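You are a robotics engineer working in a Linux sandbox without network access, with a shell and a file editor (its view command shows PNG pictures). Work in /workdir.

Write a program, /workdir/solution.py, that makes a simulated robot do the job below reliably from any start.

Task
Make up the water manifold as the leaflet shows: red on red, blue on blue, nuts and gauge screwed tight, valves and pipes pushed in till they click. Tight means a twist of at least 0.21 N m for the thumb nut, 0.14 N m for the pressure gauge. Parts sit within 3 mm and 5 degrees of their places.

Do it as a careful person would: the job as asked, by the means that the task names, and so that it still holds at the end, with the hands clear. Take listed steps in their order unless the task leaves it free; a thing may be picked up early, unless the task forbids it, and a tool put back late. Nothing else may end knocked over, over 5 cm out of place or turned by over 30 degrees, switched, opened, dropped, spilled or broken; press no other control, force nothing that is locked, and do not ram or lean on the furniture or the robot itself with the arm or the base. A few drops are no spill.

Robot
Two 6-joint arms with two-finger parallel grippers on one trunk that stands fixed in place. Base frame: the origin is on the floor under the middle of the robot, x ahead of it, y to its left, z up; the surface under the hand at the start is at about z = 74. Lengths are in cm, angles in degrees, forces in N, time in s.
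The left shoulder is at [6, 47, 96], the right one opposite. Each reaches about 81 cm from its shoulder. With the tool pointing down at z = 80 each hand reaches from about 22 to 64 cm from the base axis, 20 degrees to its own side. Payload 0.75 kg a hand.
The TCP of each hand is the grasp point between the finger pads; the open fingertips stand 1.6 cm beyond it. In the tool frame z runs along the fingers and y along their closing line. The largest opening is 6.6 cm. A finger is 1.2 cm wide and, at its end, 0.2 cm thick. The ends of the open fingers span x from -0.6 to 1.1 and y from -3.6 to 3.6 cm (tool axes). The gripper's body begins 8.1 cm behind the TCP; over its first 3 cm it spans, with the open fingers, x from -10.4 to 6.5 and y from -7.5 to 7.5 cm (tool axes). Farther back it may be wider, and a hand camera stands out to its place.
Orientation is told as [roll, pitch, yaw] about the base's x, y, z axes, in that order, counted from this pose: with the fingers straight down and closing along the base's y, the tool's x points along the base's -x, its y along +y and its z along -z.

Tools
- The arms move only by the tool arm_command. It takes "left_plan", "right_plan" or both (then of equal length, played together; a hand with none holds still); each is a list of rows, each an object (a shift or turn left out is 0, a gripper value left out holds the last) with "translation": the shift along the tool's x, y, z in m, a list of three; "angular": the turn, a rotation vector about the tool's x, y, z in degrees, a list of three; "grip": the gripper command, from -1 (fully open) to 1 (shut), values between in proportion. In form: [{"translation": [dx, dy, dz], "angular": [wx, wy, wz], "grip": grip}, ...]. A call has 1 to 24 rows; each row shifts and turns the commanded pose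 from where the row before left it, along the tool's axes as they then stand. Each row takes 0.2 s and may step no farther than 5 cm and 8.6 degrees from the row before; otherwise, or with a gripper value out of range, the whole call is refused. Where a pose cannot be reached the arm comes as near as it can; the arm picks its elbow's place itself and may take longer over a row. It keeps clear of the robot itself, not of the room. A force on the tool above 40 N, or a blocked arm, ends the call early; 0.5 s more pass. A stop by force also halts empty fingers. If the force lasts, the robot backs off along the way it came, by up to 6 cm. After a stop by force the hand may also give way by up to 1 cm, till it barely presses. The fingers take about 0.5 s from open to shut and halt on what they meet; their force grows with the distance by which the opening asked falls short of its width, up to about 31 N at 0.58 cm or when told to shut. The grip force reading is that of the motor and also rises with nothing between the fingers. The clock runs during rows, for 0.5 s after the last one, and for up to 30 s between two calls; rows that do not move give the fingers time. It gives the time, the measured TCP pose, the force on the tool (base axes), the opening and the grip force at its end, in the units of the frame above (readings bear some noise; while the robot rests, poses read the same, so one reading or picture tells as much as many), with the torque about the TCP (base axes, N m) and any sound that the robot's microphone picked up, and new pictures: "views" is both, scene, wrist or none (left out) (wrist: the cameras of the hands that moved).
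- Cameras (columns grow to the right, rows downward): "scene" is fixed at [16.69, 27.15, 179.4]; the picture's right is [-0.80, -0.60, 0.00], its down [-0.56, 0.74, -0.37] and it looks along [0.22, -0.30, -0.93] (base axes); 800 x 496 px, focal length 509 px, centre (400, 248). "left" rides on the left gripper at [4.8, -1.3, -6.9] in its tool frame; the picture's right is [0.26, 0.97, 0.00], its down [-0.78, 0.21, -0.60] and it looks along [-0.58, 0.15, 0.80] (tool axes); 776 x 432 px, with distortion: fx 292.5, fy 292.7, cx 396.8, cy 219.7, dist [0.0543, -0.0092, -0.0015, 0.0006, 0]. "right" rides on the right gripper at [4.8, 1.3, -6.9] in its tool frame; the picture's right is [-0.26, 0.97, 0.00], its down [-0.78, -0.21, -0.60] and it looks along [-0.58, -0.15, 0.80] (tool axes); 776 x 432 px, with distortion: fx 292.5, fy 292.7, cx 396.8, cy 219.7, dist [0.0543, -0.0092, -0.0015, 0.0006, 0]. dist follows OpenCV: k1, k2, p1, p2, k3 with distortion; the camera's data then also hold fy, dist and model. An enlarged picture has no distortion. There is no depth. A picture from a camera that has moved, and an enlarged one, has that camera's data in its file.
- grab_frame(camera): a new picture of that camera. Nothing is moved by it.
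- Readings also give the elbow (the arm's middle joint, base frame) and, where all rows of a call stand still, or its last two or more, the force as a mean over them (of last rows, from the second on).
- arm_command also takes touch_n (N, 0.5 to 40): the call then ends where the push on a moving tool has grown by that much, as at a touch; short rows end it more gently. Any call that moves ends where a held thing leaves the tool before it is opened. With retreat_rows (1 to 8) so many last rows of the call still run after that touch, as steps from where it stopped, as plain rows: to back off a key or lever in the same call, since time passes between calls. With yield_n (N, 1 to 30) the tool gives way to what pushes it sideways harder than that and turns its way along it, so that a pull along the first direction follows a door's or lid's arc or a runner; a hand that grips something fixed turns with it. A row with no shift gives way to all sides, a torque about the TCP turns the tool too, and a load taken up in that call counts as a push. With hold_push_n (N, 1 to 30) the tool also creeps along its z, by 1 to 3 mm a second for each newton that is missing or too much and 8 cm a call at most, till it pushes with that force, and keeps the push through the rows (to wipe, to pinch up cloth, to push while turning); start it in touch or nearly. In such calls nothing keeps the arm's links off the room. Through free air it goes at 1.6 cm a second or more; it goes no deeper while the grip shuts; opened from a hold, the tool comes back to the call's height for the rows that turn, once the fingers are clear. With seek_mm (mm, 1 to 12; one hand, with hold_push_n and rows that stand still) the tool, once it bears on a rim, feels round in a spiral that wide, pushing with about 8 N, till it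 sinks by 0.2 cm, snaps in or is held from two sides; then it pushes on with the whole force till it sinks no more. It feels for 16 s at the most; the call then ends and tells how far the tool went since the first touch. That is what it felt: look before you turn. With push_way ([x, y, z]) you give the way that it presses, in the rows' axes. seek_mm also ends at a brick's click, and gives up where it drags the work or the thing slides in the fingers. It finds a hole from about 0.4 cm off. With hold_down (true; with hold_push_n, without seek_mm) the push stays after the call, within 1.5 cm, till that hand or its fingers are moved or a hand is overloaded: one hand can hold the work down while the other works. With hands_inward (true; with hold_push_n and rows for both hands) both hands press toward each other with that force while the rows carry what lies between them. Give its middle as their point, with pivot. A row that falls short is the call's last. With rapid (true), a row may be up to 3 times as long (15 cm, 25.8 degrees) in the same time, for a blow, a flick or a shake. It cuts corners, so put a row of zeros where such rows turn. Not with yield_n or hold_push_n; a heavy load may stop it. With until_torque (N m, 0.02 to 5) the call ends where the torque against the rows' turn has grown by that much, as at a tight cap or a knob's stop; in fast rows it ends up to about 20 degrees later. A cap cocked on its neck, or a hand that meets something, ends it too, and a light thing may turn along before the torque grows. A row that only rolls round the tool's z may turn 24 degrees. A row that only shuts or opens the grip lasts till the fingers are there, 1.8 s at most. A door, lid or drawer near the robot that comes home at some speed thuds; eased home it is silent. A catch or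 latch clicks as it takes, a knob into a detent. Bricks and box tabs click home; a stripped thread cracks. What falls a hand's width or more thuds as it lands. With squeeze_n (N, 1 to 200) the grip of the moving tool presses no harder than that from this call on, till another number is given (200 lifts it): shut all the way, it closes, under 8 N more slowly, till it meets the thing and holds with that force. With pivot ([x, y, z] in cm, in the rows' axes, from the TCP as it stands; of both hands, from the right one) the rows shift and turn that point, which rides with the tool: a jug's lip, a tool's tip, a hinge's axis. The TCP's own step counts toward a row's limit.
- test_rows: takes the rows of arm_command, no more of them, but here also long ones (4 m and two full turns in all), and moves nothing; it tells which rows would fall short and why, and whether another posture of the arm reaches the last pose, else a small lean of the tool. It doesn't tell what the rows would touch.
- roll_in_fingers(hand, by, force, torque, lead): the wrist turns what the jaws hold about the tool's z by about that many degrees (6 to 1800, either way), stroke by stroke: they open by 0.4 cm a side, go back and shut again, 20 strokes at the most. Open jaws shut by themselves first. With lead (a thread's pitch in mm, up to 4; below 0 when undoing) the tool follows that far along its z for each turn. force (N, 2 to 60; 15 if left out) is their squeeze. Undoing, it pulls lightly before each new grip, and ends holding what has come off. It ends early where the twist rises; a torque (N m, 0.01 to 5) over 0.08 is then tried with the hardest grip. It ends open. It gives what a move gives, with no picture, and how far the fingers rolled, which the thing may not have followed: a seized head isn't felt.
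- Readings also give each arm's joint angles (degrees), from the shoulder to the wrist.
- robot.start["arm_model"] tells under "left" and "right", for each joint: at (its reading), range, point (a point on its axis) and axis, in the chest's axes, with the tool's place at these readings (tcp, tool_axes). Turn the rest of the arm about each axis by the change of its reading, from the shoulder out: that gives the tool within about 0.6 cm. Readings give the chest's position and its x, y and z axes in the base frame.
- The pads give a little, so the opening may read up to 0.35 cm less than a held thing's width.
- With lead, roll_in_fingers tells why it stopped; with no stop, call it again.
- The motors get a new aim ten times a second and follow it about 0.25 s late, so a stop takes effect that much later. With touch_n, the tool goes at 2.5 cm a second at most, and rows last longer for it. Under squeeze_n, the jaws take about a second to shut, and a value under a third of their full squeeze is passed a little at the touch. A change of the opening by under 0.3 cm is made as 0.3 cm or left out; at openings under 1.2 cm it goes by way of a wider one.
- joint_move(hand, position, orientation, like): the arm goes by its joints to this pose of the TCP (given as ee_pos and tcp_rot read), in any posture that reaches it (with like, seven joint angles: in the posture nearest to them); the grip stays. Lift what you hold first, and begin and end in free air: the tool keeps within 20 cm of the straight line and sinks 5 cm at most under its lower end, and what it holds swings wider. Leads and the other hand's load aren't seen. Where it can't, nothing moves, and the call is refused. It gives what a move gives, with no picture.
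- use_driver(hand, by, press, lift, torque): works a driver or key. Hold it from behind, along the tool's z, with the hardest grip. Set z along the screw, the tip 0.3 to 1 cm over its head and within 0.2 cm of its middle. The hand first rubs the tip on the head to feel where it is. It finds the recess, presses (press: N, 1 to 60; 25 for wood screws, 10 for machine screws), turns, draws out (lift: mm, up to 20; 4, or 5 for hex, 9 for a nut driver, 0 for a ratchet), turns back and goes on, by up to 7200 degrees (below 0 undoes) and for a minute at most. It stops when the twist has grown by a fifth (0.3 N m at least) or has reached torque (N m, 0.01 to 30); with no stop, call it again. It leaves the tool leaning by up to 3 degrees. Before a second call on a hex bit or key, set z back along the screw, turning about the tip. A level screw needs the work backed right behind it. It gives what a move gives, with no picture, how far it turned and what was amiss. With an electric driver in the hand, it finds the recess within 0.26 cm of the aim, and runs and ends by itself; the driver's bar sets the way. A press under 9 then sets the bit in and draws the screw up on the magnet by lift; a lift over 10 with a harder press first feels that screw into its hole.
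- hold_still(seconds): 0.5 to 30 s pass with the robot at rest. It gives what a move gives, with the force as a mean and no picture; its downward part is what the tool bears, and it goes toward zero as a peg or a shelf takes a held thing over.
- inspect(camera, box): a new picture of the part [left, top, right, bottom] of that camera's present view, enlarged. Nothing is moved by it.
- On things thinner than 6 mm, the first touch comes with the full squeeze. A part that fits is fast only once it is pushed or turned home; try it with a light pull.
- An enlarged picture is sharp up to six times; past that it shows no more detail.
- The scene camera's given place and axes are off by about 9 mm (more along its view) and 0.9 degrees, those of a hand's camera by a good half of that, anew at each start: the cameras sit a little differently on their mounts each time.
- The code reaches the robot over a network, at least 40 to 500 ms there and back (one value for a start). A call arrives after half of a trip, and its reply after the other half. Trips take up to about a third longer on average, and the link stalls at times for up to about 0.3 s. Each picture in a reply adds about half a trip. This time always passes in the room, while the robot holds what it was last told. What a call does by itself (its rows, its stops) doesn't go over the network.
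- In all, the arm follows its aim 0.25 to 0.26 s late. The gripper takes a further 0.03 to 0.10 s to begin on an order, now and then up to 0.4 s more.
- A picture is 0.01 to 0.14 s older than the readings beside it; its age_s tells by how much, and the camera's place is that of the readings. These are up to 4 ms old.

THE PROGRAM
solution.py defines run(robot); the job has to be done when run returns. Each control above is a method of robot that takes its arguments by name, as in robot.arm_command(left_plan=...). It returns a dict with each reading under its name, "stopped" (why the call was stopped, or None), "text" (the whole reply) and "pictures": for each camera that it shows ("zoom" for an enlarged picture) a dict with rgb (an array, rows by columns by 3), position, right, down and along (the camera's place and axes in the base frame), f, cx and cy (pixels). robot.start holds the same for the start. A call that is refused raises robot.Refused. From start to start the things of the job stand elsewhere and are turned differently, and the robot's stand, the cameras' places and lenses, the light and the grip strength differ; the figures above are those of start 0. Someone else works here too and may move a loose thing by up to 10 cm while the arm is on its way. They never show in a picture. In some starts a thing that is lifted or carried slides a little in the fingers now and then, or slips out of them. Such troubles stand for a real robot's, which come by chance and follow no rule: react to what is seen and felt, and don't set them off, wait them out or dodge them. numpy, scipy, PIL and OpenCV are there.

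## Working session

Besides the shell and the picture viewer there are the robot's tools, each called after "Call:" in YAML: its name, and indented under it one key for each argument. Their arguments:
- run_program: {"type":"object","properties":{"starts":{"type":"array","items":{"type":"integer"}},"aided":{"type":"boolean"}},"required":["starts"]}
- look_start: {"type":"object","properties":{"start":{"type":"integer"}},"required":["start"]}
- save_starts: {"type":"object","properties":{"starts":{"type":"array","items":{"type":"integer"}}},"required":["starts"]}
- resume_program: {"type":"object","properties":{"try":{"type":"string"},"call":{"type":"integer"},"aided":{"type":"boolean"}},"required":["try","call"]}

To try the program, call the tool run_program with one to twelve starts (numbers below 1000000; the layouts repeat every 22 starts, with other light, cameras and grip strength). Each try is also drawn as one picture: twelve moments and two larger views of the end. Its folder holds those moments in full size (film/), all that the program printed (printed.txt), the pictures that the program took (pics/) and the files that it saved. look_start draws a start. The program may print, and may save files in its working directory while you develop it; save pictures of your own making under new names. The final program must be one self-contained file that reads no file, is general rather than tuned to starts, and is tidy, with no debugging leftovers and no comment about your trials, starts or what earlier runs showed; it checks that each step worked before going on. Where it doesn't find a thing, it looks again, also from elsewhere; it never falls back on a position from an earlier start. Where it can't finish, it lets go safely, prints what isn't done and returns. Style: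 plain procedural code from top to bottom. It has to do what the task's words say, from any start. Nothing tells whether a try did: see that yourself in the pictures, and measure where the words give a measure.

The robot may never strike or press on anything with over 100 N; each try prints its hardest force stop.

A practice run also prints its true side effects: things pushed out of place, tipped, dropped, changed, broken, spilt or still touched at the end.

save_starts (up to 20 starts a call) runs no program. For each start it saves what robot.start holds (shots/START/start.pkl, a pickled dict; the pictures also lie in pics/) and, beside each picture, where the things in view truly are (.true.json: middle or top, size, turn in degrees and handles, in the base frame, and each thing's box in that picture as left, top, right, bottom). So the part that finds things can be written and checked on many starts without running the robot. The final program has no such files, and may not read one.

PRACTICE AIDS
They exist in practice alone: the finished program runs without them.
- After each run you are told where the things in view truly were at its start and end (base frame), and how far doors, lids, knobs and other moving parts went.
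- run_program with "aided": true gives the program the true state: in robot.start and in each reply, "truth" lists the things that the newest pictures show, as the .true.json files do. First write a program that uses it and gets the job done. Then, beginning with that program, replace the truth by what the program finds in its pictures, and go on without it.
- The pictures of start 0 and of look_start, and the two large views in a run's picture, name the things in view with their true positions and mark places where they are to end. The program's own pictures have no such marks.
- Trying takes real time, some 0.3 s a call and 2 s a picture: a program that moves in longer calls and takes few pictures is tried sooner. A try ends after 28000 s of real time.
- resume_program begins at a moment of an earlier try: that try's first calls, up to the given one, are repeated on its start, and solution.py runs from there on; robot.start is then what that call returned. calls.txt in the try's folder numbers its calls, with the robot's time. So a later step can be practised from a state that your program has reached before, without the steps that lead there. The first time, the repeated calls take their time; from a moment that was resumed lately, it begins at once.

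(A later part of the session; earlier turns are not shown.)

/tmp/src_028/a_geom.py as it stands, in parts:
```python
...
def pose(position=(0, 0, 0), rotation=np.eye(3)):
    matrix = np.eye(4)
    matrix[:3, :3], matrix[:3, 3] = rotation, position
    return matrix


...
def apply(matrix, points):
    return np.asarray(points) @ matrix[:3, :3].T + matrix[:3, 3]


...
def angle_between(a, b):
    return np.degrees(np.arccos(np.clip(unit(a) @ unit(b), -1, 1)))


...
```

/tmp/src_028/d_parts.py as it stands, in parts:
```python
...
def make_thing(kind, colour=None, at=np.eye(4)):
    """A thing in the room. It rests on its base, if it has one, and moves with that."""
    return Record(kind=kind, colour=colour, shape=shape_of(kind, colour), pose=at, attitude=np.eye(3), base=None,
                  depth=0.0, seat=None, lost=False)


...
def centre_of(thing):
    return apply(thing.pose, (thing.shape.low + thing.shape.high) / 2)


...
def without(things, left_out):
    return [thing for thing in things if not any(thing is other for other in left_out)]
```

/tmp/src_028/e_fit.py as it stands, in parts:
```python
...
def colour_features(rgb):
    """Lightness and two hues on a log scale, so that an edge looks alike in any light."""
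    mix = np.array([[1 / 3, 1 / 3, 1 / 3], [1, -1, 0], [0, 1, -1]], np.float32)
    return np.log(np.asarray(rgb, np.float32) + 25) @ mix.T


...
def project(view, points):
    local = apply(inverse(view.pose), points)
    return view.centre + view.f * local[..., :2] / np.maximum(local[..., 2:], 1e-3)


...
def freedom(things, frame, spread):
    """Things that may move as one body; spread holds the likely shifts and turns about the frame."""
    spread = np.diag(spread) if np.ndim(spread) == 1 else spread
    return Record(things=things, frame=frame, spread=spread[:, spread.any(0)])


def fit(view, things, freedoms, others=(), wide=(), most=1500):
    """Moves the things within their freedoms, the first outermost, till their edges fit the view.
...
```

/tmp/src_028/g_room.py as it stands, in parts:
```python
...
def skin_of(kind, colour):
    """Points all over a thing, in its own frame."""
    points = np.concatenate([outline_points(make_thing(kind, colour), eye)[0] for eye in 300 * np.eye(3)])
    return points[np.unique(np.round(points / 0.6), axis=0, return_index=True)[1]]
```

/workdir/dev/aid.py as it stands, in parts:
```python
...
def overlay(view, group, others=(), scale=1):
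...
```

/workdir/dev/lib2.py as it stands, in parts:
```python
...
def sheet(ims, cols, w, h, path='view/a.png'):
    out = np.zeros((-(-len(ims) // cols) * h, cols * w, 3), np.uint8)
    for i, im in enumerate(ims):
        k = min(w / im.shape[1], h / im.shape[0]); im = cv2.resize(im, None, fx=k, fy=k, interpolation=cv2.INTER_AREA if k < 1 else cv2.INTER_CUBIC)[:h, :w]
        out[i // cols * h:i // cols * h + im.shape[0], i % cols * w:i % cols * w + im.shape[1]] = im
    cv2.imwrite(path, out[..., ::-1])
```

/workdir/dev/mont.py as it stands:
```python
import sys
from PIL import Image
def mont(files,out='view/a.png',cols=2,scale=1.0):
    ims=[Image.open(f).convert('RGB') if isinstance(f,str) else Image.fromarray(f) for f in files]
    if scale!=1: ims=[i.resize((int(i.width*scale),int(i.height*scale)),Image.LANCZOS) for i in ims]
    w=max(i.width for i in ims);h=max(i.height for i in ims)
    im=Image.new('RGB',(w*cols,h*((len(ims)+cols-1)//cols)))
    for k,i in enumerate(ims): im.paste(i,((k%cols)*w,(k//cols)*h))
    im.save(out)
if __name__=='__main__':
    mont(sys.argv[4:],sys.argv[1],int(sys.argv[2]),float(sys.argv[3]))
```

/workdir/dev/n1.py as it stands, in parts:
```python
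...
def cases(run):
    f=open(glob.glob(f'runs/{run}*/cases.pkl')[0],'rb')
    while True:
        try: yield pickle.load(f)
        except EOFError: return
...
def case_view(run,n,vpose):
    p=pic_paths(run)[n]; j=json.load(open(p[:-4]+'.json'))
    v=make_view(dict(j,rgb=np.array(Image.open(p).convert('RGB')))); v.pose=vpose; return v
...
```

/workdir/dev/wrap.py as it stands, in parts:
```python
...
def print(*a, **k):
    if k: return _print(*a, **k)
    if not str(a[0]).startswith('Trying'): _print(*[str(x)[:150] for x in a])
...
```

View /workdir/view/a.png

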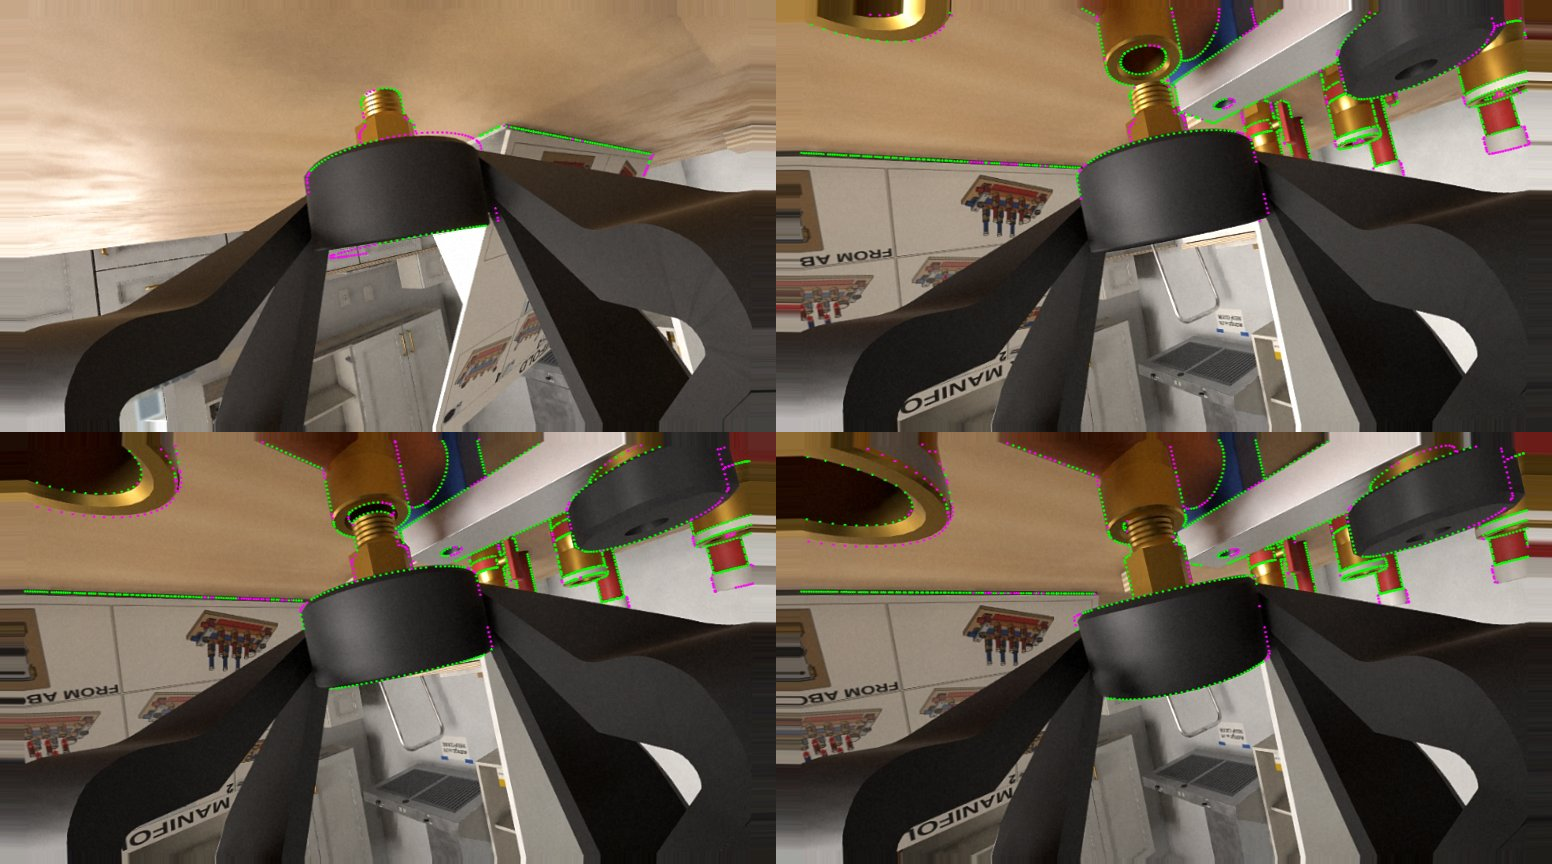

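```bash
cd /workdir && cat dev/n1.py; cat src/e_fit.py; for k in gauge nut pipe; do echo $k; grep -h "route\|gripped" runs/027_*/debug.txt | grep -A1 "route.*$k" | grep gripped | awk '{print $4}' | sort -n | awk '{a[NR]=$1} END{print a[1],a[int(NR/4)],a[int(NR/2)],a[int(3*NR/4)],a[NR]}'; done
```

```text
exec(open('/workdir/dev/lib2.py').read())
def cases(run):
    f=open(glob.glob(f'runs/{run}*/cases.pkl')[0],'rb')
    while True:
        try: yield pickle.load(f)
        except EOFError: return
@cache
def pic_paths(run):
    log=pickle.load(open(glob.glob(f'runs/{run}*/log.pkl')[0],'rb'))
    ps=sorted([p for p in glob.glob(f'runs/{run}*/pics/*.png') if ('left' in p or 'right' in p) and '/000_' not in p],key=lambda p:int(os.path.basename(p).split('_')[0]))
    ns=[n for n,(a,k,r) in enumerate(log,1) if k.get('views')=='wrist']
    assert len(ps)==len(ns),(len(ps),len(ns))
    return dict(zip(ns,ps))
def case_view(run,n,vpose):
    p=pic_paths(run)[n]; j=json.load(open(p[:-4]+'.json'))
    v=make_view(dict(j,rgb=np.array(Image.open(p).convert('RGB')))); v.pose=vpose; return v
def case(run,n,more=None):
    for c in cases(run):
        if c[0]==n and c[1]==more: return case_view(run,n,c[2]),[make_thing(*t) for t in c[3]],[make_thing(*t) for t in c[4]],c[5]
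# ---------------------------------------------------------------- fitting models to pictures

# For each material: its usual colour, and how much its lightness and its two hues vary (on a log scale).
LOOKS = {WOOD: ((186, 157, 121), (0.28, 0.04, 0.05)), RED: ((190, 60, 58), (0.3, 0.2, 0.1)),
         BLUE: ((60, 98, 180), (0.3, 0.13, 0.13)), BRASS: ((160, 120, 45), (0.45, 0.11, 0.2)),
         COPPER: ((172, 95, 55), (0.4, 0.16, 0.13)), WHITE: ((235, 235, 232), (0.22, 0.04, 0.04)),
         BLACK: ((50, 49, 48), (0.3, 0.05, 0.05)), STEEL: ((175, 173, 170), (0.4, 0.05, 0.05)),
         HOLE: ((50, 38, 27), (0.33, 0.1, 0.1)), BORE: ((72, 42, 8), (0.3, 0.13, 0.2)),
         HAND: ((50, 50, 50), (0.3, 0.05, 0.05)), SILVER: ((200, 190, 175), (0.35, 0.06, 0.08)),
         PAPER: ((188, 182, 172), (0.3, 0.04, 0.05)), ANY: ((186, 157, 121), (0.5, 0.2, 0.2))}
MODEL_FLAW = 0.025


def colour_features(rgb):
    """Lightness and two hues on a log scale, so that an edge looks alike in any light."""
    mix = np.array([[1 / 3, 1 / 3, 1 / 3], [1, -1, 0], [0, 1, -1]], np.float32)
    return np.log(np.asarray(rgb, np.float32) + 25) @ mix.T


COLOUR = colour_features([LOOKS[m][0] for m in sorted(LOOKS)])
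SPREAD = np.array([LOOKS[m][1] for m in sorted(LOOKS)])


def make_view(picture):
    """A pinhole view of a picture that the robot sent."""
    rgb, f, cx, cy = picture['rgb'], picture['f'], picture['cx'], picture['cy']
    valid = np.ones(rgb.shape[:2], np.uint8)
    if picture.get('dist') is not None:
        real = np.array([[f, 0, cx - 0.5], [0, picture.get('fy', f), cy - 0.5], [0, 0, 1]])
        ideal = np.array([[f, 0, cx - 0.5], [0, f, cy - 0.5], [0, 0, 1]])
        maps = cv2.initUndistortRectifyMap(real, np.array(picture['dist']), None, ideal, rgb.shape[1::-1], cv2.CV_32FC1)
        rgb = cv2.remap(rgb, *maps, cv2.INTER_LINEAR, borderMode=cv2.BORDER_REPLICATE)
        valid = cv2.remap(valid, *maps, cv2.INTER_NEAREST)
    axes = Rotation.from_matrix(np.c_[picture['right'], picture['down'], picture['along']]).as_matrix()
    return Record(rgb=rgb, features=colour_features(rgb), f=f, centre=np.array([cx - 0.5, cy - 0.5]),
                  pose=pose(picture['position'], axes), valid=valid)


def project(view, points):
    local = apply(inverse(view.pose), points)
    return view.centre + view.f * local[..., :2] / np.maximum(local[..., 2:], 1e-3)


def pixel_rays(view, pixels):
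    return unit(np.c_[(pixels - view.centre) / view.f, np.ones(len(pixels))]) @ view.pose[:3, :3].T


def in_view(view, pixels, margin=3):
    size = np.array(view.valid.shape[::-1])
    inside = ((pixels >= margin) & (pixels < size - margin)).all(-1)
    cell = np.clip(pixels, 0, size - 1).astype(int)
    return inside & (view.valid[cell[..., 1], cell[..., 0]] > 0)


def look_up(image, pixels):
    grid = np.ascontiguousarray(pixels, np.float32)
    return cv2.remap(image, grid, None, cv2.INTER_LINEAR, borderMode=cv2.BORDER_REPLICATE)


def visible_edges(view, group, others, most=1500, spacing=2.5):
    """Where the group's models say that one material meets another in the view, and how that edge should look."""
    eye, things = view.pose[:3, 3], list(group) + list(others)
    outlines = [outline_points(thing, eye) for thing in group]
    points, tangents = (np.concatenate(rows) for rows in zip(*outlines))
    owner = np.repeat(np.arange(len(group)), [len(rows[0]) for rows in outlines])
    pixels = project(view, points)
    along = project(view, points + 0.12 * tangents) - pixels
    length = norm(along, axis=1) + 1e-9
    normals = np.c_[along[:, 1], -along[:, 0]] / length[:, None]
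    share = np.minimum(length / spacing, 1) * in_view(view, pixels) * ((points - eye) @ view.pose[:3, 2] > 2)
    weight = np.bincount(owner, share, len(group))[owner] + 100
    share *= np.minimum(4 * most / weight ** 0.6 / max((share / weight ** 0.6).sum(), 1e-3), 1)
    keep = np.flatnonzero(np.diff(np.floor(np.cumsum(share)), prepend=0) > 0)

    def beside(offset):
        both = np.r_[pixels[keep] + offset * normals[keep], pixels[keep] - offset * normals[keep]]
        return [values.reshape(2, -1) for values in cast(things, eye, pixel_rays(view, both))]

    distance, sides, hit = beside(0.25)
    away = norm(points[keep] - eye, axis=1)
    good = (sides[0] != sides[1]) & ((sides != HAND).all(0) | (sides == WHITE).any(0)) & (hit == owner[keep]).any(0)
    good &= np.abs(distance.min(0) - away) < 0.15 + np.sqrt(away / view.f)
    keep, sides = keep[good], sides[:, good]
    good = (beside(1.8)[1] == sides).all(0)
    keep, sides = keep[good], sides[:, good]
    step = COLOUR[sides[0]] - COLOUR[sides[1]]
    weights = step / (SPREAD[sides[0]] ** 2 + SPREAD[sides[1]] ** 2 + np.array([0.1, 0.05, 0.05]) ** 2)
    contrast = (weights * step).sum(1)
    good = contrast > 1.5
    keep, weights = keep[good], weights[good] / contrast[good, None]
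    return Record(points=points[keep], pixels=pixels[keep], normals=normals[keep], weights=weights.astype(np.float32),
                  owner=owner[keep], index=keep, sides=sides[:, good])


def pixel_motion(view, points, frame):
    """How far each point moves in the picture for a unit of each shift and turn about the frame."""
    local = apply(inverse(view.pose), points)
    by_point = np.zeros((len(points), 2, 3))
    by_point[:, 0, 0] = by_point[:, 1, 1] = 1
    by_point[:, :, 2] = -local[:, :2] / local[:, 2:]
    by_point = by_point * (view.f / local[:, 2, None, None]) @ view.pose[:3, :3].T
    turns = [np.radians(np.cross(axis, points - frame[:3, 3])) for axis in frame[:3, :3].T]
    return np.concatenate([by_point @ frame[:3, :3], by_point @ np.stack(turns, 2)], 2)


def gradient_images(view, pixels, margin, blur):
    """The smoothed colour gradients around the pixels, scaled so that a full step reads 1, and their corner."""
    low = np.maximum(pixels.min(0) - margin, 0).astype(int)
    high = (pixels.max(0) + margin + 2).astype(int)
    smooth = cv2.GaussianBlur(view.features[low[1]:high[1], low[0]:high[0]], (0, 0), blur)
    scale = 2.5 * np.hypot(blur, 0.9) / 2
    return [cv2.Sobel(smooth, cv2.CV_32F, *order, ksize=1, scale=scale) for order in ((1, 0), (0, 1))], low


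def edge_strength(gradients, corner, pixels, normals, weights):
    """How much the picture looks like the expected edge at pixels (edges by trials by 2)."""
    across = sum(look_up(image, pixels - corner) * normals[:, axis, None, None].astype(np.float32)
                 for axis, image in enumerate(gradients))
    return np.einsum('ntc,nc->nt', across, weights)


def search(view, edges, members, free):
    """The amount of a freedom that lays its things' edges best on the picture, by narrowing random trials."""
    chosen = np.flatnonzero(members[edges.owner])
    size = free.spread.shape[1]
    if len(chosen) < 12:
        return np.zeros(size)
    chosen = chosen[np.linspace(0, len(chosen) - 1, min(260, len(chosen))).astype(int)]
    pixels, normals, weights = edges.pixels[chosen], edges.normals[chosen], edges.weights[chosen]
    motion = pixel_motion(view, edges.points[chosen], free.frame) @ free.spread
    random = np.random.default_rng(0)
    reach = np.sqrt(np.median((motion ** 2).sum((1, 2))))
    trials, blur = random.normal(size=(400 * size, size)), reach / 3.5
    trials[0] = 0
    while True:
        blur = max(blur, 1.0)
        gradients, corner = gradient_images(view, pixels, 3 * reach + 8, blur)
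        moved = pixels[:, None] + np.einsum('nij,tj->nti', motion, trials, optimize=True)
        strength = edge_strength(gradients, corner, moved, normals, weights)
        score = np.clip(strength, -0.15, 0.6).mean(0) - 0.004 * (trials ** 2).sum(1)
        best = trials[np.argsort(-score)[:25]]
        if blur <= 1.0:
            return best[0]
        blur /= 1.45
        sharpness = np.einsum('nij,nik->jk', motion, motion) / len(motion) / (0.7 * blur) ** 2 + 5 * np.eye(size)
        trials = np.r_[best, np.repeat(best, 24, 0) + random.multivariate_normal(np.zeros(size), inverse(sharpness), 600)]


def edge_offsets(view, edges, reach):
    """For each edge point, the offsets along its normal at which the picture has such an edge, and their strengths."""
    offsets = np.arange(-reach - 0.5, reach + 0.6, 0.5)
    gradients, corner = gradient_images(view, edges.pixels, reach + 6, 0.8)
    line = edges.pixels[:, None] + offsets[None, :, None] * edges.normals[:, None]
    strength = edge_strength(gradients, corner, line, edges.normals, edges.weights)
    before, middle, after = strength[:, :-2], strength[:, 1:-1], strength[:, 2:]
    peak = (middle >= before) & (middle > after) & (middle > 0.2)
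    fine = 0.25 * (before - after) / np.minimum(before - 2 * middle + after, -1e-6)
    return offsets[1:-1] + np.where(peak, fine, 0), np.where(peak, np.minimum(middle, 0.8), 0)


def freedom(things, frame, spread):
    """Things that may move as one body; spread holds the likely shifts and turns about the frame."""
    spread = np.diag(spread) if np.ndim(spread) == 1 else spread
    return Record(things=things, frame=frame, spread=spread[:, spread.any(0)])


def fit(view, things, freedoms, others=(), wide=(), most=1500):
    """Moves the things within their freedoms, the first outermost, till their edges fit the view.

    The freedoms listed in wide are searched first. The result tells each freedom's move and what stays uncertain
    of the first, and for each thing its pose, the number of its edge points in view and the share that was found.
    """
    members = np.array([[any(thing is member for member in free.things) for thing in things] for free in freedoms])
    ends = np.cumsum([free.spread.shape[1] for free in freedoms])
    parts = [slice(end - free.spread.shape[1], end) for end, free in zip(ends, freedoms)]
    amount, normal = np.zeros(ends[-1]), np.eye(ends[-1])
    counts, found = np.zeros(len(things)), np.zeros(len(things))

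    def placed():
        moves = [about(free.frame, free.spread @ amount[part]) for free, part in zip(freedoms, parts)]
        poses = np.array([thing.pose for thing in things])
        for move, inside in zip(moves[::-1], members[::-1]):
            poses[inside] = move @ poses[inside]
        return moves, poses

    def edges_now():
        return visible_edges(view, [Record(shape=thing.shape, pose=at) for thing, at in zip(things, placed()[1])], others, most)

    for index in wide:
        amount[parts[index]] = search(view, edges_now(), members[index], freedoms[index])
    for widths in ((3.0, 2.0, 1.5, 1.0), (1.5, 1.0, 0.8, 0.8)):
        edges = edges_now()
        if len(edges.points) < 12:
            break
        offsets, strengths = edge_offsets(view, edges, 2.5 * widths[0])
        slope = np.zeros((len(offsets), len(amount)))
        for free, part, inside, move in zip(freedoms, parts, members[:, edges.owner], placed()[0]):
            frame = pose(apply(move, free.frame[:3, 3]), free.frame[:3, :3])
            motion = pixel_motion(view, edges.points[inside], frame) @ free.spread
            slope[inside, part] = np.einsum('ni,nij->nj', edges.normals[inside], motion)
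        change = np.zeros(len(amount))
        flaw = MODEL_FLAW * view.f / norm(edges.points - view.pose[:3, 3], axis=1, keepdims=True)
        for width in np.hypot(np.repeat(widths, 2)[:, None, None], flaw):
            match = strengths * np.exp(-0.5 * ((offsets - (slope @ change)[:, None]) / width) ** 2)
            match /= (match.sum(1, keepdims=True) + 0.08) * (2 * width) ** 2
            normal = slope.T @ (slope * match.sum(1)[:, None]) + np.eye(len(amount))
            change = np.linalg.solve(normal, slope.T @ (match * offsets).sum(1) - amount)
        amount += change
        hit = ((np.abs(offsets - (slope @ change)[:, None]) < 1.2 + flaw) & (strengths > 0)).any(1)
        counts, found = np.bincount(edges.owner, minlength=len(things)), np.bincount(edges.owner, hit, len(things))
    moves, poses = placed()
    spread = freedoms[0].spread
    return Record(moves=moves, poses=poses, counts=counts, shares=found / np.maximum(counts, 1), count=counts.sum(),
                  share=found.sum() / max(counts.sum(), 1), strain=norm(amount[parts[0]]),
                  covariance=spread @ inverse(normal)[parts[0], parts[0]] @ spread.T)


gauge
4.82 4.83 4.84 4.85 4.89
nut
2.85 2.92 2.97 3.04 3.11
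pipe
1.40 1.43 1.44 1.44 1.46
```

```bash
cd /workdir && cat > /tmp/g.py <<'E'
import pickle,glob,json
seen={}
for p in glob.glob('runs/027_*/log.pkl')[:6]:
    for a,k,r in pickle.load(open(p,'rb')):
        for t in r.get('truth') or []:
            key=(t['name'],tuple(t.get('size') or ()))
            seen[key]=seen.get(key,0)+1
import collections
by=collections.defaultdict(list)
for (n,s),c in seen.items(): by[n].append((c,s))
for n in by: print(n,sorted(by[n])[::-1][:3])
E
python3 /tmp/g.py; cat dev/lib2.py | head -30
```

```text
manifold backboard [(6193, (33.0, 20.0, 8.7))]
hot header [(6193, (31.0, 3.2, 6.0))]
clamp bar [(12386, (2.4, 13.6, 1.2))]
cold header [(6193, (31.0, 3.2, 6.0))]
shutoff valve [(30965, (2.6, 3.8, 7.6))]
branch pipe [(30965, (1.8, 1.8, 10.0))]
thumb nut [(6193, (3.2, 3.2, 1.7))]
import sys, pickle, json, glob, time, os
os.chdir('/workdir'); sys.path.insert(0,'/workdir/dev')
from PIL import Image
OFFLINE=1
for n in sorted(glob.glob('src/*.py'))+['dev/aid.py']: exec(compile(open(n).read(), n, 'exec'), globals())
from mont import mont
def truth_of(s):
    tr=json.load(open(f'shots/{s}/pics/000_scene.true.json'))
    return tr if isinstance(tr,list) else [v for v in tr.values() if isinstance(v,list)][0]
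class SurveyRobot:
    def __init__(s, n):
        s.d = pickle.load(open(glob.glob(f'runs/*_start{n}/survey.pkl')[-1], 'rb'))
        s.start = dict(pickle.load(open(f'shots/{n % 22}/start.pkl', 'rb')), pictures=dict(pickle.load(open(f'shots/{n % 22}/start.pkl', 'rb'))['pictures'], scene=s.d['scene']), truth=s.d['truth'])
    def grab_frame(s, camera): return {'pictures': {'scene': s.d['scene']}}
    def inspect(s, camera, box):
        return {'pictures': {'zoom': min(s.d['tiles'], key=lambda t: abs(t[0][0] - box[0]) + abs(t[0][1] - box[1]))[1]}}
def crop(view, im, points, pad=20):
    p = project(view, np.array(points, float)); a = np.maximum(p.min(0) - pad, 0).astype(int); b = (p.max(0) + pad).astype(int)
    return im[a[1]:b[1], a[0]:b[0]]
def sheet(ims, cols, w, h, path='view/a.png'):
    out = np.zeros((-(-len(ims) // cols) * h, cols * w, 3), np.uint8)
    for i, im in enumerate(ims):
        k = min(w / im.shape[1], h / im.shape[0]); im = cv2.resize(im, None, fx=k, fy=k, interpolation=cv2.INTER_AREA if k < 1 else cv2.INTER_CUBIC)[:h, :w]
        out[i // cols * h:i // cols * h + im.shape[0], i % cols * w:i % cols * w + im.shape[1]] = im
    cv2.imwrite(path, out[..., ::-1])
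```

```bash
cd /workdir && cat src/k_find.py; cat dev/sv.py
```

```text
# ---------------------------------------------------------------- finding things

ZOOM = 3
TELLING = np.where(np.isin(sorted(LOOKS), (RED, BLUE)), 2.0, 1.0)
# The ways in which each kind can rest: how far it is tipped over, and how far it is rolled about its own z.
RESTS = {'valve': [(0, 0), (180, 0), *[(90, roll) for roll in (25, 74, 135, 225, 286, 335)]],
         'pipe': [(0, 0), (180, 0), (90, 0)], 'nut': [(0, 0), (180, 0), (90, 0)],
         'gauge': [(0, 0), (180, 0), (50, 0), (90, 0)], 'bar': [(0, 0)], 'header': [(0, 0), (90, 0), (-90, 0)]}


def balanced(view, hiding):
    """The view with its colours corrected so that the table's wood has its usual colour; hiding lists the robot's own parts."""
    pixels = project(view, grid_over(np.arange(32, 68), np.arange(-55, 60), TABLE))
    wood = np.median(look_up(view.rgb, pixels[None, in_view(view, pixels)])[0], 0)
    view.features, view.hiding = colour_features(view.rgb * (LOOKS[WOOD][0] / wood).astype(np.float32)), hiding
    return view


def scene_view(robot):
    """A sharp view from the scene camera, put together from enlarged pictures with their exposures matched."""
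    plain = robot.grab_frame(camera='scene')['pictures']['scene']
    size = np.array(plain['rgb'].shape[1::-1])
    whole = dict(plain, dist=None, rgb=cv2.resize(plain['rgb'], size * ZOOM), **{key: ZOOM * plain[key] for key in ('f', 'cx', 'cy')})
    for tile in product(range(ZOOM), repeat=2):
        (left, top), (right, bottom) = (np.multiply(tile, size // ZOOM - 1) + [(0, 0), size // ZOOM + 3]).tolist()
        part = robot.inspect(camera='scene', box=[left, top, right, bottom])['pictures']['zoom']
        gain = np.median(plain['rgb'][top:bottom, left:right] / (cv2.resize(part['rgb'], (right - left, bottom - top)) + 0.5), (0, 1))
        scale = whole['f'] / part['f']
        shift = [whole[key] - 0.5 - scale * (part[key] - 0.5) for key in ('cx', 'cy')]
        cv2.warpAffine(np.clip(part['rgb'] * gain, 0, 255).astype(np.uint8), np.c_[scale * np.eye(2), shift], size * ZOOM,
                       whole['rgb'], borderMode=cv2.BORDER_TRANSPARENT)
    return make_view(whole)


def patch_of(view, others, middle, half, cell):
    """A level square of the view, cell by cell: how much better each material fits there than the things known."""
    offsets = np.arange(-round(half / cell), round(half / cell) + 1) * cell
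    points, eye = middle + grid_over(offsets, offsets, 0), view.pose[:3, 3]
    pixels, rays = project(view, points), unit(points - eye)
    distance, expected, _ = cast(others, eye, rays)
    features = look_up(view.features, pixels.reshape(len(offsets), -1, 2)).reshape(-1, 1, 3)
    density = np.exp(-0.5 * (((features - COLOUR) / SPREAD) ** 2).sum(-1)) / SPREAD.prod(1)
    likeness = density / (density + 0.08 * density.max(1, keepdims=True) + 0.3)
    explained = likeness[np.arange(len(rays)), expected]
    shown = in_view(view, pixels) & (expected != PAPER) & (expected != HAND)
    gains = (likeness - np.maximum(explained, 0.4)[:, None]) / 0.6 * shown[:, None] * TELLING
    return Record(eye=eye, rays=rays, side=len(offsets), gains=gains.astype(np.float32), distance=distance,
                  expected=expected, shown=shown)


def extent_of(view, group):
    """The middle of some things, half the side of the level square that they cover in the view, and a fitting cell size."""
    corners, eye = np.concatenate([box_corners(thing) for thing in group]), view.pose[:3, 3]
    middle = corners.mean(0)
    cast_down = eye + (corners - eye) * (middle - eye)[2] / np.minimum((corners - eye)[:, 2:], -1)
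    half = norm(cast_down - middle, axis=1).max()
    return middle, half, np.clip(half / 24, 0.2, 1.2)


def evidence(view, group, others):
    """How much of the view is better explained with these things than without, and how much of it they cover (cm2)."""
    middle, half, cell = extent_of(view, group)
    patch = patch_of(view, others, middle, half, cell)
    distance, material, _ = cast(group, patch.eye, patch.rays)
    seen = np.flatnonzero((distance < patch.distance + 0.05) & (material != patch.expected) & patch.shown)
    return patch.gains[seen, material[seen]].sum() * cell ** 2, len(seen) * cell ** 2


def moved_copies(group, at):
    """Copies of things, moved together so that the first has this pose."""
    return [make_thing(thing.kind, thing.colour, at @ inverse(group[0].pose) @ thing.pose) for thing in group]


def rest_poses(thing, spot):
    """The poses in which a thing can lie or stand at a spot, in all directions."""
    skin, poses = skin_of(thing.kind, thing.colour), []
    for tip, roll in RESTS.get(thing.kind, [(0, 0)]):
        same_all_round = tip % 180 == 0 and thing.kind in ('pipe', 'nut', 'gauge')
        yaws = range(0, 360, 360 if same_all_round else 15 if thing.kind in TIGHT or thing.kind in SUNK else 6)
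        for yaw in range(-30, 31, 5) if thing.kind == 'leaflet' else yaws:
            rotation = turn(Z * yaw) @ turn(X * tip) @ turn(Z * roll)
            points = skin @ rotation.T
            poses.append(pose(spot - np.r_[points.mean(0)[:2], points[:, 2].min()], rotation))
    return poses


def sweep(view, group, others, spot, reach):
    """Tries a group of things in every rest pose at every place near a spot; gives the best scores with their poses."""
    rests = [moved_copies(group, at) for at in rest_poses(group[0], spot)]
    middle = extent_of(view, rests[0])[0]
    half = max(extent[1] + norm(extent[0] - middle) for extent in (extent_of(view, rest) for rest in rests))
    cell = np.clip(half / 24, 0.25, 1.2)
    margin = round(reach / cell)
    patch = patch_of(view, others, middle, half + (margin + 2) * cell, cell)
    side, found = patch.side - 2 * margin, []
    floor = np.where(patch.expected == WOOD, -0.5, -0.1)[:, None]
    gains = np.ascontiguousarray(np.maximum(patch.gains, floor).T.reshape(-1, patch.side, patch.side), np.float32)
    rays = patch.rays.reshape(patch.side, -1, 3)[margin:-margin, margin:-margin].reshape(-1, 3)
    for rest in rests:
        distance, material, _ = (values.reshape(side, side) for values in cast(rest, patch.eye, rays))
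        inside = np.isfinite(distance).astype(np.float32)
        masks = {index: (material == index).astype(np.float32) for index in set(material.flat) - {WOOD, ANY}}
        ring = cv2.dilate(inside, np.ones((7, 7))) - cv2.dilate(inside, np.ones((3, 3)))
        alike = sum(np.maximum(gains[index], 0) * mask.sum() for index, mask in masks.items())
        scores = sum(cv2.matchTemplate(gains[index], mask, cv2.TM_CCORR) for index, mask in masks.items())
        scores -= cv2.matchTemplate(alike, ring / ring.sum(), cv2.TM_CCORR)
        for _ in range(2):
            x, y = np.unravel_index(scores.argmax(), scores.shape)
            found.append((scores[x, y] * cell ** 2, shifted(rest[0].pose, np.array([x - margin, y - margin, 0]) * cell)))
            scores[max(x - 10, 0):x + 11, max(y - 10, 0):y + 11] = -np.inf
    return found


def best_apart(found, most):
    """The best scored poses, no two of them alike."""
    chosen = []
    for score, at in sorted(found, key=lambda pair: -pair[0]):
        if score > 0.5 and len(chosen) < most and all(max(np.divide(gap(at, other), (2.5, 40))) > 1 for other in chosen):
            chosen.append(at)
    return chosen


def rest_on(room, thing, eye, tilts=(0,)):
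    """Slides a thing along the line of sight till it lies on what is under it, at the tilt that brings it lowest."""
    skin, options = skin_of(thing.kind, thing.colour), []
    middle, rises = apply(thing.pose, skin.mean(0)), np.arange(-14, 14, 0.05)
    sight, across = (eye - middle) / (eye - middle)[2], np.cross(Z, thing.pose[:3, :3] @ GRIP.get(thing.kind, [Z])[-1])
    for tilt in tilts:
        at = about(pose(middle), np.r_[0, 0, 0, across * tilt]) @ thing.pose
        points = apply(at, skin[::len(skin) // 150 + 1]) + rises[:, None, None] * sight
        rise = rises[(points[..., 2] >= top_at(room, points)).all(1).argmax()]
        options.append((rise + 0.02 * abs(tilt), shifted(at, rise * sight)))
    return min(options, key=lambda option: option[0])[1]


def try_pose(view, room, group, others, at, hole=None):
    """Fits a group of things to the view, starting from a pose in a hole or on the open ground, and scores the result."""
    copies, eye, kind = moved_copies(group, at), view.pose[:3, 3], group[0].kind
    tilt = 8 * (abs(at[2, 2]) < 0.95 and kind != 'nut')
    for scale in (1, 0.4):
        rolls_down = kind == 'valve' and abs(copies[0].pose[2, 2]) < 0.15 and -0.65 < copies[0].pose[2, 1] < 0.65
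        if rolls_down:
            copies = moved_copies(group, rolled_down(copies[0].pose))
        if not hole and kind not in BASES:
            copies = moved_copies(group, rest_on(room, copies[0], eye, range(-36, 37, 4) if tilt and scale == 1 else (0,)))
        spread = np.diag([0.15 if hole else 0.6] * 2 + [0.3 * bool(hole and hole.seat), tilt, tilt, 15 if kind in (*SUNK, *TIGHT) else 2.5])
        if tilt and not rolls_down:
            spread[3:, 2] = 2 * tilt * copies[0].pose[:3, :3] @ GRIP[kind][2]
        result = fit(view, copies, [freedom(copies, pose(centre_of(copies[0])), scale * spread)], others, [0])
        copies = moved_copies(group, result.poses[0])
    return Record(thing=group[0], copies=copies, hole=hole, share=result.share, upright=copies[0].pose[2, 2] > 0.95)


def holes_for(job, part):
    """The tray holes and the seats into which a lost part may have slid."""
    seats = [seat for seat in open_seats(job) if (seat.kind, seat.colour, seat.part) == (part.kind, part.colour, None)]
    return [place for place in [place_of(job, seat) for seat in seats] + free_holes(job, part) if not is_lost(place.base)]


def place_under(job, part):
    """The hole or seat in which a part stands, or else the open ground."""
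    for place in holes_for(job, part):
        offset = (part.pose - pose_of(place))[:3, 3]
        if part.pose[2, 2] > 0.95 and norm(offset[:2]) < 0.7 and offset[2] < place.depth + 0.3:
            return place
    return make_place(base_under(job, centre_of(part)), None)


def trials_for(job, view, room, thing, spots, reach):
    """The likeliest poses of a lost thing in a view."""
    group, known = group_of(job, thing), standing(job) + view.hiding
    holes = holes_for(job, thing)
    scores = [evidence(view, moved_copies(group, pose_of(hole)), known)[0] for hole in holes]
    trials = [try_pose(view, room, group, known, pose_of(hole), hole) for hole, score in zip(holes, scores)
              if score > max(0.5, 0.8 * max(scores))]
    count = sum(other.lost and other.shape is thing.shape for other in job.things)
    for coarse in best_apart([pair for spot in spots for pair in sweep(view, group, known, spot, reach)], 2 * count + 1):
        middle = centre_of(moved_copies(group, coarse)[0])
        for at in best_apart(sweep(view, group, known, np.r_[middle[:2], TABLE], 0.25 * reach), 2):
            trials.append(try_pose(view, room, group, known, at))
    return trials


def convincing(job, view, trial):
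    """Whether a trial explains enough of the view, better than the same part in the other colour, and lies on the table."""
    found = trial.copies[0]
    if centre_of(found)[0] < table_edge(job) - 3:
        return False
    if found.kind in BASES:
        return trial.gain > 30
    twins = [make_thing(found.kind, colour, found.pose) for colour in SIDE if found.colour not in (None, colour)]
    rivals = [evidence(view, [twin], standing(job) + view.hiding)[0] for twin in twins]
    return trial.share > 0.57 and trial.gain > max([0.1 * trial.area, 1.5] + rivals)


def find(job, view, spots, reach, kinds=RESTS):
    """Looks for the lost things of these kinds within reach of the spots, and keeps the best matches first."""
    room = make_room(standing(job))
    room.tops = cv2.erode(room.tops, np.ones((5, 5)))
    lost = {name_of(thing): thing for thing in job.things if thing.lost and thing.kind in kinds}
    trials = [trial for thing in lost.values() for trial in trials_for(job, view, room, thing, spots, reach)]
    while trials:
        for trial in trials:
            trial.gain, trial.area = evidence(view, trial.copies, standing(job) + view.hiding)
        best = max(trials, key=lambda trial: trial.gain * (trial.share + 0.3 + 0.1 * bool(trial.hole) + 0.25 * trial.upright))
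        thing = next(thing for thing in job.things if thing.lost and thing.shape is best.thing.shape)
        debug('trial', name_of(thing), convincing(job, view, best), best.hole and best.hole.base.kind, best.gain, best.area, best.share, best.copies[0].pose[:3, 3], best.copies[0].pose[2, :3])  #dbg
        if convincing(job, view, best):
            move_group(job, thing, best.copies[0].pose @ inverse(thing.pose))
            thing.lost = False
            if thing.kind not in BASES:
                come_to_rest(thing, place_under(job, thing))
        trials = [trial for trial in without(trials, [best]) if trial.gain > 1.5
                  and any(thing.lost and thing.shape is trial.thing.shape for thing in job.things)]


def between_trays(job):
    return np.mean([centre_of(tray) for tray in of_kind(job, 'tray') if not tray.lost] or [np.zeros(3)], 0)


def table_edge(job):
    """The x of the table's front edge, judged from the trays."""
    return between_trays(job)[0] - 20


def check_places(job, view):
    """Fits the scene camera and all things to the view together; things that are not in their places are lost."""
    things = standing(job)
    loose = [thing for thing in top_down(job) if not thing.seat]
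    freedoms = [freedom(group_of(job, thing), pose(centre_of(thing)), slack_of(thing) * (1, 1, 0, 1, 1, 1) * (6 if thing.kind in BASES else 0.5))
                for thing in loose]
    wide = [1 + index for index, thing in enumerate(loose) if thing.kind in ('board', 'tray') and job.camera is not None]
    result = fit(view, things, [freedom(things, view.pose, (0.5, 0.5, 0.9, 0.6, 0.6, 0.6))] + freedoms, view.hiding, wide, 4000)
    job.camera = view.pose = inverse(result.moves[0]) @ view.pose
    poses = inverse(result.moves[0]) @ result.poses
    for thing in loose:
        if result.shares[index_of(things, thing)] > SEEN or thing.kind in BASES:
            move_group(job, thing, poses[index_of(things, thing)] @ inverse(thing.pose))
    for thing in top_down(job):
        clamped = thing.seat and (thing.seat.fast or (thing.seat.done and any(seat.fast for seat in job.seats)))
        if thing.kind != 'tray' and not is_lost(thing) and not clamped:
            group = group_of(job, thing)
            gain, area = evidence(view, group, without(standing(job), group) + view.hiding)
            debug('check', name_of(thing), gain, area, result.shares[index_of(things, thing)])  #dbg
            if area > 2 and gain < (-0.3 if result.shares[index_of(things, thing)] > 0.3 else 0.3) * area:
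                lose(thing)


def survey(job):
    """Finds everything with the scene camera, while the arms are parked. Now and then lost parts are left to the hand cameras."""
    view = balanced(scene_view(job.robot), [link for arm in job.arms for link in links_of(arm.shoulder, arm.read)])
    view.pose = view.pose if job.camera is None else job.camera
    find(job, view, grid_over(48, (-36, 0, 36), TABLE), 20, ('board', 'tray'))
    if any(tray.lost for tray in of_kind(job, 'tray')):
        raise Setback('the trays are not seen')
    find(job, view, grid_over(*between_trays(job)[:2] + (30, 0), TABLE), 14, ('leaflet',))
    check_places(job, view)
    find(job, view, grid_over(48, (-36, 0, 36), TABLE), 20, ('board',))
    for _ in range(2 * (job.doubt % 6 != 4)):
        find(job, view, grid_over((36, 66), np.arange(-60, 61, 30), TABLE), 16)


def search_with_hands(job, kind):
    """Looks for lost parts of a kind with the hand cameras till one is found: where one was last, then farther and farther off."""
    lost = [thing for thing in of_kind(job, kind) if thing.lost]
    last, middle = np.r_[centre_of(lost[0])[:2], TABLE], between_trays(job)
    sights = [(min(job.arms, key=lambda arm: norm(arm.shoulder - last)), last)]
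    sights += [(arm, spot + job.random.uniform(-3, 3, 3) * (1, 1, 0)) for arm in job.arms
               for spot in grid_over(middle[0] + np.array([-11, 12]), middle[1] + arm.side * np.array([2, 24, 46]), TABLE)]
    for arm, spot in sorted(sights, key=lambda sight: norm(sight[1] - last)):
        if all(thing.lost for thing in lost):
            park_other(job, arm)
            travel(job, arm, viewing_pose(arm, spot))
            view = balanced(look(job, arm), fingers_of(arm, tool_pose(arm)))
            find(job, view, spot + grid_over((-9, 0, 9), (-9, 0, 9), 0), 5.5, (kind,))


def make_things():
    """The things of the job, all still to be found. The parts are looked for in their trays first."""
    table, board, leaflet = (make_thing(kind, None, pose(Z * TABLE)) for kind in ('table', 'board', 'leaflet'))
    things = [table, board, leaflet]
    for colour in SIDE:
        tray = make_thing('tray', colour, table.pose)
        things.append(tray)
        for kind, slot, hole in tray_slots(colour):
            things.append(make_thing(kind, colour if kind in ('header', 'valve', 'pipe') else None, tray.pose @ slot))
            come_to_rest(things[-1], make_place(tray, slot, SUNK[kind] if hole else 0.0))
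    for thing in things:
        thing.lost = thing.kind in BASES
    return things


exec(open('/workdir/dev/t4.py').read())
class Replay:
    """replays the survey that ends at call `end`"""
    def __init__(s, run, end):
        d=glob.glob(f'runs/{run}*')[0]; log=pickle.load(open(d+'/log.pkl','rb'))
        ps=sorted([p for p in glob.glob(d+'/pics/*.png') if ('scene' in p or 'zoom' in p) and '/000_' not in p],key=lambda p:int(os.path.basename(p).split('_')[0]))
        ns=[n for n,(a,k,r) in enumerate(log,1) if a in ('grab_frame','inspect')]
        assert len(ps)==len(ns),(len(ps),len(ns))
        s.q=[p for n,p in zip(ns,ps) if n<=end][-10:]; s.n=end
    def pic(s):
        p=s.q.pop(0); return dict(json.load(open(p[:-4]+'.json')),rgb=np.array(Image.open(p).convert('RGB')))
    def grab_frame(s,camera): return {'pictures':{'scene':s.pic()}}
    def inspect(s,camera,box): return {'pictures':{'zoom':s.pic()}}
```

```bash
cd /workdir && cat > dev/cg.py <<'E'
exec(open('/workdir/dev/n1.py').read())
out=[]
for run in sorted(os.path.basename(p) for p in glob.glob('runs/027_*')):
    k=0
    for c in cases(run):
        if c[1] is not None: continue
        g=[t for t in c[3] if t[0]=='gauge']
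        if not g: continue
        loc=apply(inverse(c[2]),g[0][2][:3,3]+Z*3)
        if loc[2]>6 and norm(loc)<22 and abs(loc[0])<loc[2]*1.0 and abs(loc[1])<loc[2]*.5 and g[0][2][2,2]>.99:
            out.append((run,c[0],round(g[0][2][2,3],2),round(norm(loc)),round(angle_between(c[2][:3,3]-g[0][2][:3,3]-Z*3,Z))))
import collections
by=collections.defaultdict(list)
for o in out: by[(o[0],round(o[2]))].append(o[1:])
for k,v in by.items(): print(k,len(v),v[::max(1,len(v)//3)][:3])
pickle.dump(out,open('/tmp/gcases.pkl','wb'))
E
python3 dev/cg.py | sed 's/np.float64//g' | cut -c1-150
```

```text
Traceback (most recent call last):
  File "/workdir/dev/cg.py", line 5, in <module>
    for c in cases(run):
             ~~~~~^^^^^
  File "<string>", line 3, in cases
IndexError: list index out of range
```

```bash
cd /workdir && ls -d runs/027_*; ls runs/027_start33 | grep -v "^v0\|^v1\|^state"; sed -i "s#glob.glob('runs/027_\*')#[os.path.dirname(q) for q in glob.glob('runs/027_*/cases.pkl')]#" dev/cg.py;  python3 dev/cg.py | sed 's/np.float64//g' | cut -c1-150
```

```text
runs/027_start33
runs/027_start35
runs/027_start37
runs/027_start41
runs/027_start45
runs/027_start46
runs/027_start47
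runs/027_start48
runs/027_start49
runs/027_start50
runs/027_start51
runs/027_start53
calls.txt
cases.pkl
debug.txt
film
film.png
log.pkl
pics
printed.txt
solution.py
('027_start33', 75) 6 [(207, (75.41), 16, 46), (216, (75.4), 15, 49), (328, (75.4), 15, 57)]
('027_start33', 76) 2 [(410, (75.56), 14, 6), (413, (75.58), 10, 9)]
('027_start33', 81) 11 [(433, (81.02), 13, 8), (449, (81.04), 10, 29), (467, (80.84), 10, 30)]
('027_start33', 80) 22 [(519, (80.43), 18, 36), (554, (80.43), 20, 44), (596, (80.43), 22, 54)]
('027_start35', 75) 4 [(444, (75.44), 14, 35), (448, (75.42), 14, 40), (450, (75.42), 12, 49)]
('027_start35', 76) 2 [(552, (75.6), 12, 7), (556, (75.57), 9, 10)]
('027_start35', 81) 9 [(578, (81.13), 13, 7), (592, (81.08), 9, 30), (613, (80.83), 9, 31)]
('027_start35', 80) 12 [(638, (80.48), 12, 25), (675, (80.48), 17, 59), (803, (80.48), 21, 52)]
('027_start37', 75) 3 [(312, (75.46), 14, 26), (317, (75.45), 13, 34), (326, (75.43), 12, 39)]
('027_start37', 76) 3 [(515, (75.52), 14, 2), (519, (75.55), 12, 3), (521, (75.51), 9, 4)]
('027_start37', 81) 10 [(542, (81.15), 12, 3), (556, (81.14), 10, 32), (573, (80.82), 10, 32)]
('027_start41', 75) 4 [(325, (75.44), 14, 44), (329, (75.44), 14, 48), (334, (75.42), 14, 46)]
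('027_start41', 76) 1 [(536, (75.51), 11, 50)]
('027_start41', 81) 9 [(565, (81.1), 11, 53), (576, (80.98), 9, 32), (597, (80.66), 10, 32)]
('027_start41', 80) 23 [(691, (80.34), 22, 71), (919, (80.34), 20, 38), (958, (80.34), 22, 68)]
('027_start45', 75) 12 [(345, (75.45), 20, 43), (357, (75.45), 18, 49), (715, (75.41), 13, 51)]
('027_start45', 76) 2 [(1024, (75.62), 13, 13), (1030, (75.63), 10, 17)]
('027_start45', 81) 9 [(1057, (81.15), 13, 16), (1069, (81.05), 10, 32), (1087, (80.83), 10, 33)]
('027_start45', 80) 18 [(1111, (80.49), 12, 28), (1192, (80.49), 20, 54), (1266, (80.49), 14, 33)]
('027_start46', 75) 5 [(190, (75.41), 16, 46), (196, (75.42), 14, 54), (201, (75.4), 15, 52)]
('027_start46', 76) 2 [(451, (75.6), 15, 7), (455, (75.6), 10, 12)]
('027_start46', 81) 9 [(479, (81.09), 13, 9), (494, (81.03), 8, 33), (516, (80.7), 8, 30)]
('027_start46', 80) 15 [(549, (80.48), 10, 25), (586, (80.48), 20, 49), (751, (80.48), 21, 51)]
('027_start47', 74) 4 [(308, (74.0), 21, 65), (312, (74.0), 20, 64), (315, (74.0), 19, 71)]
('027_start50', 74) 2 [(550, (74.0), 14, 5), (554, (74.0), 11, 7)]
('027_start50', 76) 2 [(582, (75.54), 12, 8), (589, (75.53), 9, 88)]
('027_start50', 81) 11 [(631, (81.09), 12, 33), (647, (81.11), 8, 29), (662, (80.85), 9, 27)]
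('027_start50', 80) 24 [(783, (80.48), 21, 39), (834, (80.48), 14, 18), (1139, (80.48), 19, 14)]
('027_start51', 74) 2 [(471, (74.0), 14, 9), (475, (74.0), 10, 11)]
('027_start51', 81) 9 [(497, (81.09), 13, 9), (511, (81.1), 10, 25), (533, (80.83), 9, 27)]
('027_start51', 80) 92 [(560, (80.48), 12, 22), (949, (80.42), 17, 41), (1339, (80.42), 14, 51)]
('027_start53', 74) 2 [(616, (74.0), 10, 60), (618, (74.0), 8, 77)]
('027_start53', 76) 3 [(691, (75.92), 13, 19), (696, (75.93), 13, 14), (702, (75.93), 9, 20)]
('027_start53', 81) 2 [(774, (81.05), 9, 28), (775, (80.86), 9, 24)]
```

```bash
cd /workdir && cat > dev/cg2.py <<'E'
exec(open('/workdir/dev/n1.py').read())
out=pickle.load(open('/tmp/gcases.pkl','rb'))
import random; random.seed(1)
sel=[o for o in out if o[2]<76.0 and o[3]<=18 and 'start53' not in o[0] or (o[2]==74 and o[3]<15)]+random.sample([o for o in out if 80<o[2]<80.55 and o[3]<=17],14)
data=[]
for run in sorted({o[0] for o in sel}):
    ns={o[1] for o in sel if o[0]==run}
    for c in cases(run):
        if c[1] is None and c[0] in ns:
            v=case_view(run,c[0],c[2]); th=[make_thing(*t) for t in c[3]]; ot=[make_thing(*t) for t in c[4]]
            g=[t for t in th if t.kind=='gauge'][0]; th=without(th,[g])
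            fr=[freedom(th,v.pose,(.3,.3,.3,.4,.4,.4))]+[freedom([t],pose(centre_of(t)),(.08,.08,0,0,0,.3)) for t in th if t.kind!='table']
            r=fit(v,th,fr,ot+[g])
            v.pose=inverse(r.moves[0])@v.pose
            sd=np.sqrt(np.diag(r.covariance))[:3].max()
            if r.share>.7 and sd<.06:
                z=g.pose[2,3]; g.pose=pose(np.r_[g.pose[:2,3],74 if z<75 else 75.4 if z<77 else 80.4])
                v.features=None
                data.append((run,c[0],v,[(t.kind,t.colour,t.pose) for t in th+ot],g.pose))
pickle.dump(data,open('/tmp/gdata.pkl','wb')); print(len(sel),len(data))
ims=[]
for run,n,v,ot,gp in data:
    v.features=colour_features(v.rgb); ot=[make_thing(*t) for t in ot]; g=make_thing('gauge',None,gp)
    r=fit(v,[g],[freedom([g],g.pose,(.3,.3,0,0,0,0))],ot,[0]); 
    r2=fit(v,[g],[freedom([g],g.pose,(.3,.3,.3,0,0,0))],ot,[0])
    print(run,n,gp[2,3],round(angle_between(v.pose[:3,3]-gp[:3,3]-Z*3,Z)),'%.2f %.2f'%(r.share,r2.share),'dz %.2f'%(r2.poses[0]-gp)[2,3],'ratio %.3f'%((v.pose[2,3]-gp[2,3]-3.7)/(v.pose[2,3]-r2.poses[0][2,3]-3.7)))
    g.pose=r.poses[0]
    p=project(v,apply(g.pose,skin_of('gauge',None))); a=np.maximum(p.min(0)-8,0).astype(int)*3; b=(p.max(0)+8).astype(int)*3
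    ims.append(overlay(v,[g],ot,3)[a[1]:b[1],a[0]:b[0]])
sheet(ims[::max(1,len(ims)//12)][:12],4,400,340)
E
python3 dev/cg2.py
```

```text
62 10
027_start33 528 80.4 39 0.97 0.97 dz 0.14 ratio 1.012
027_start41 727 80.4 24 0.87 0.87 dz 0.02 ratio 1.001
027_start45 351 75.4 49 0.91 1.00 dz 0.18 ratio 1.016
027_start45 357 75.4 49 0.87 0.96 dz 0.16 ratio 1.015
027_start51 952 80.4 43 1.00 1.00 dz 0.07 ratio 1.006
027_start51 1117 80.4 13 0.98 0.99 dz 0.05 ratio 1.006
027_start51 1180 80.4 48 0.99 0.99 dz 0.09 ratio 1.009
027_start51 1190 80.4 52 0.95 0.95 dz -0.01 ratio 0.999
027_start51 1392 80.4 28 1.00 1.00 dz 0.07 ratio 1.007
027_start51 1628 80.4 43 0.85 0.89 dz 0.06 ratio 1.007
```

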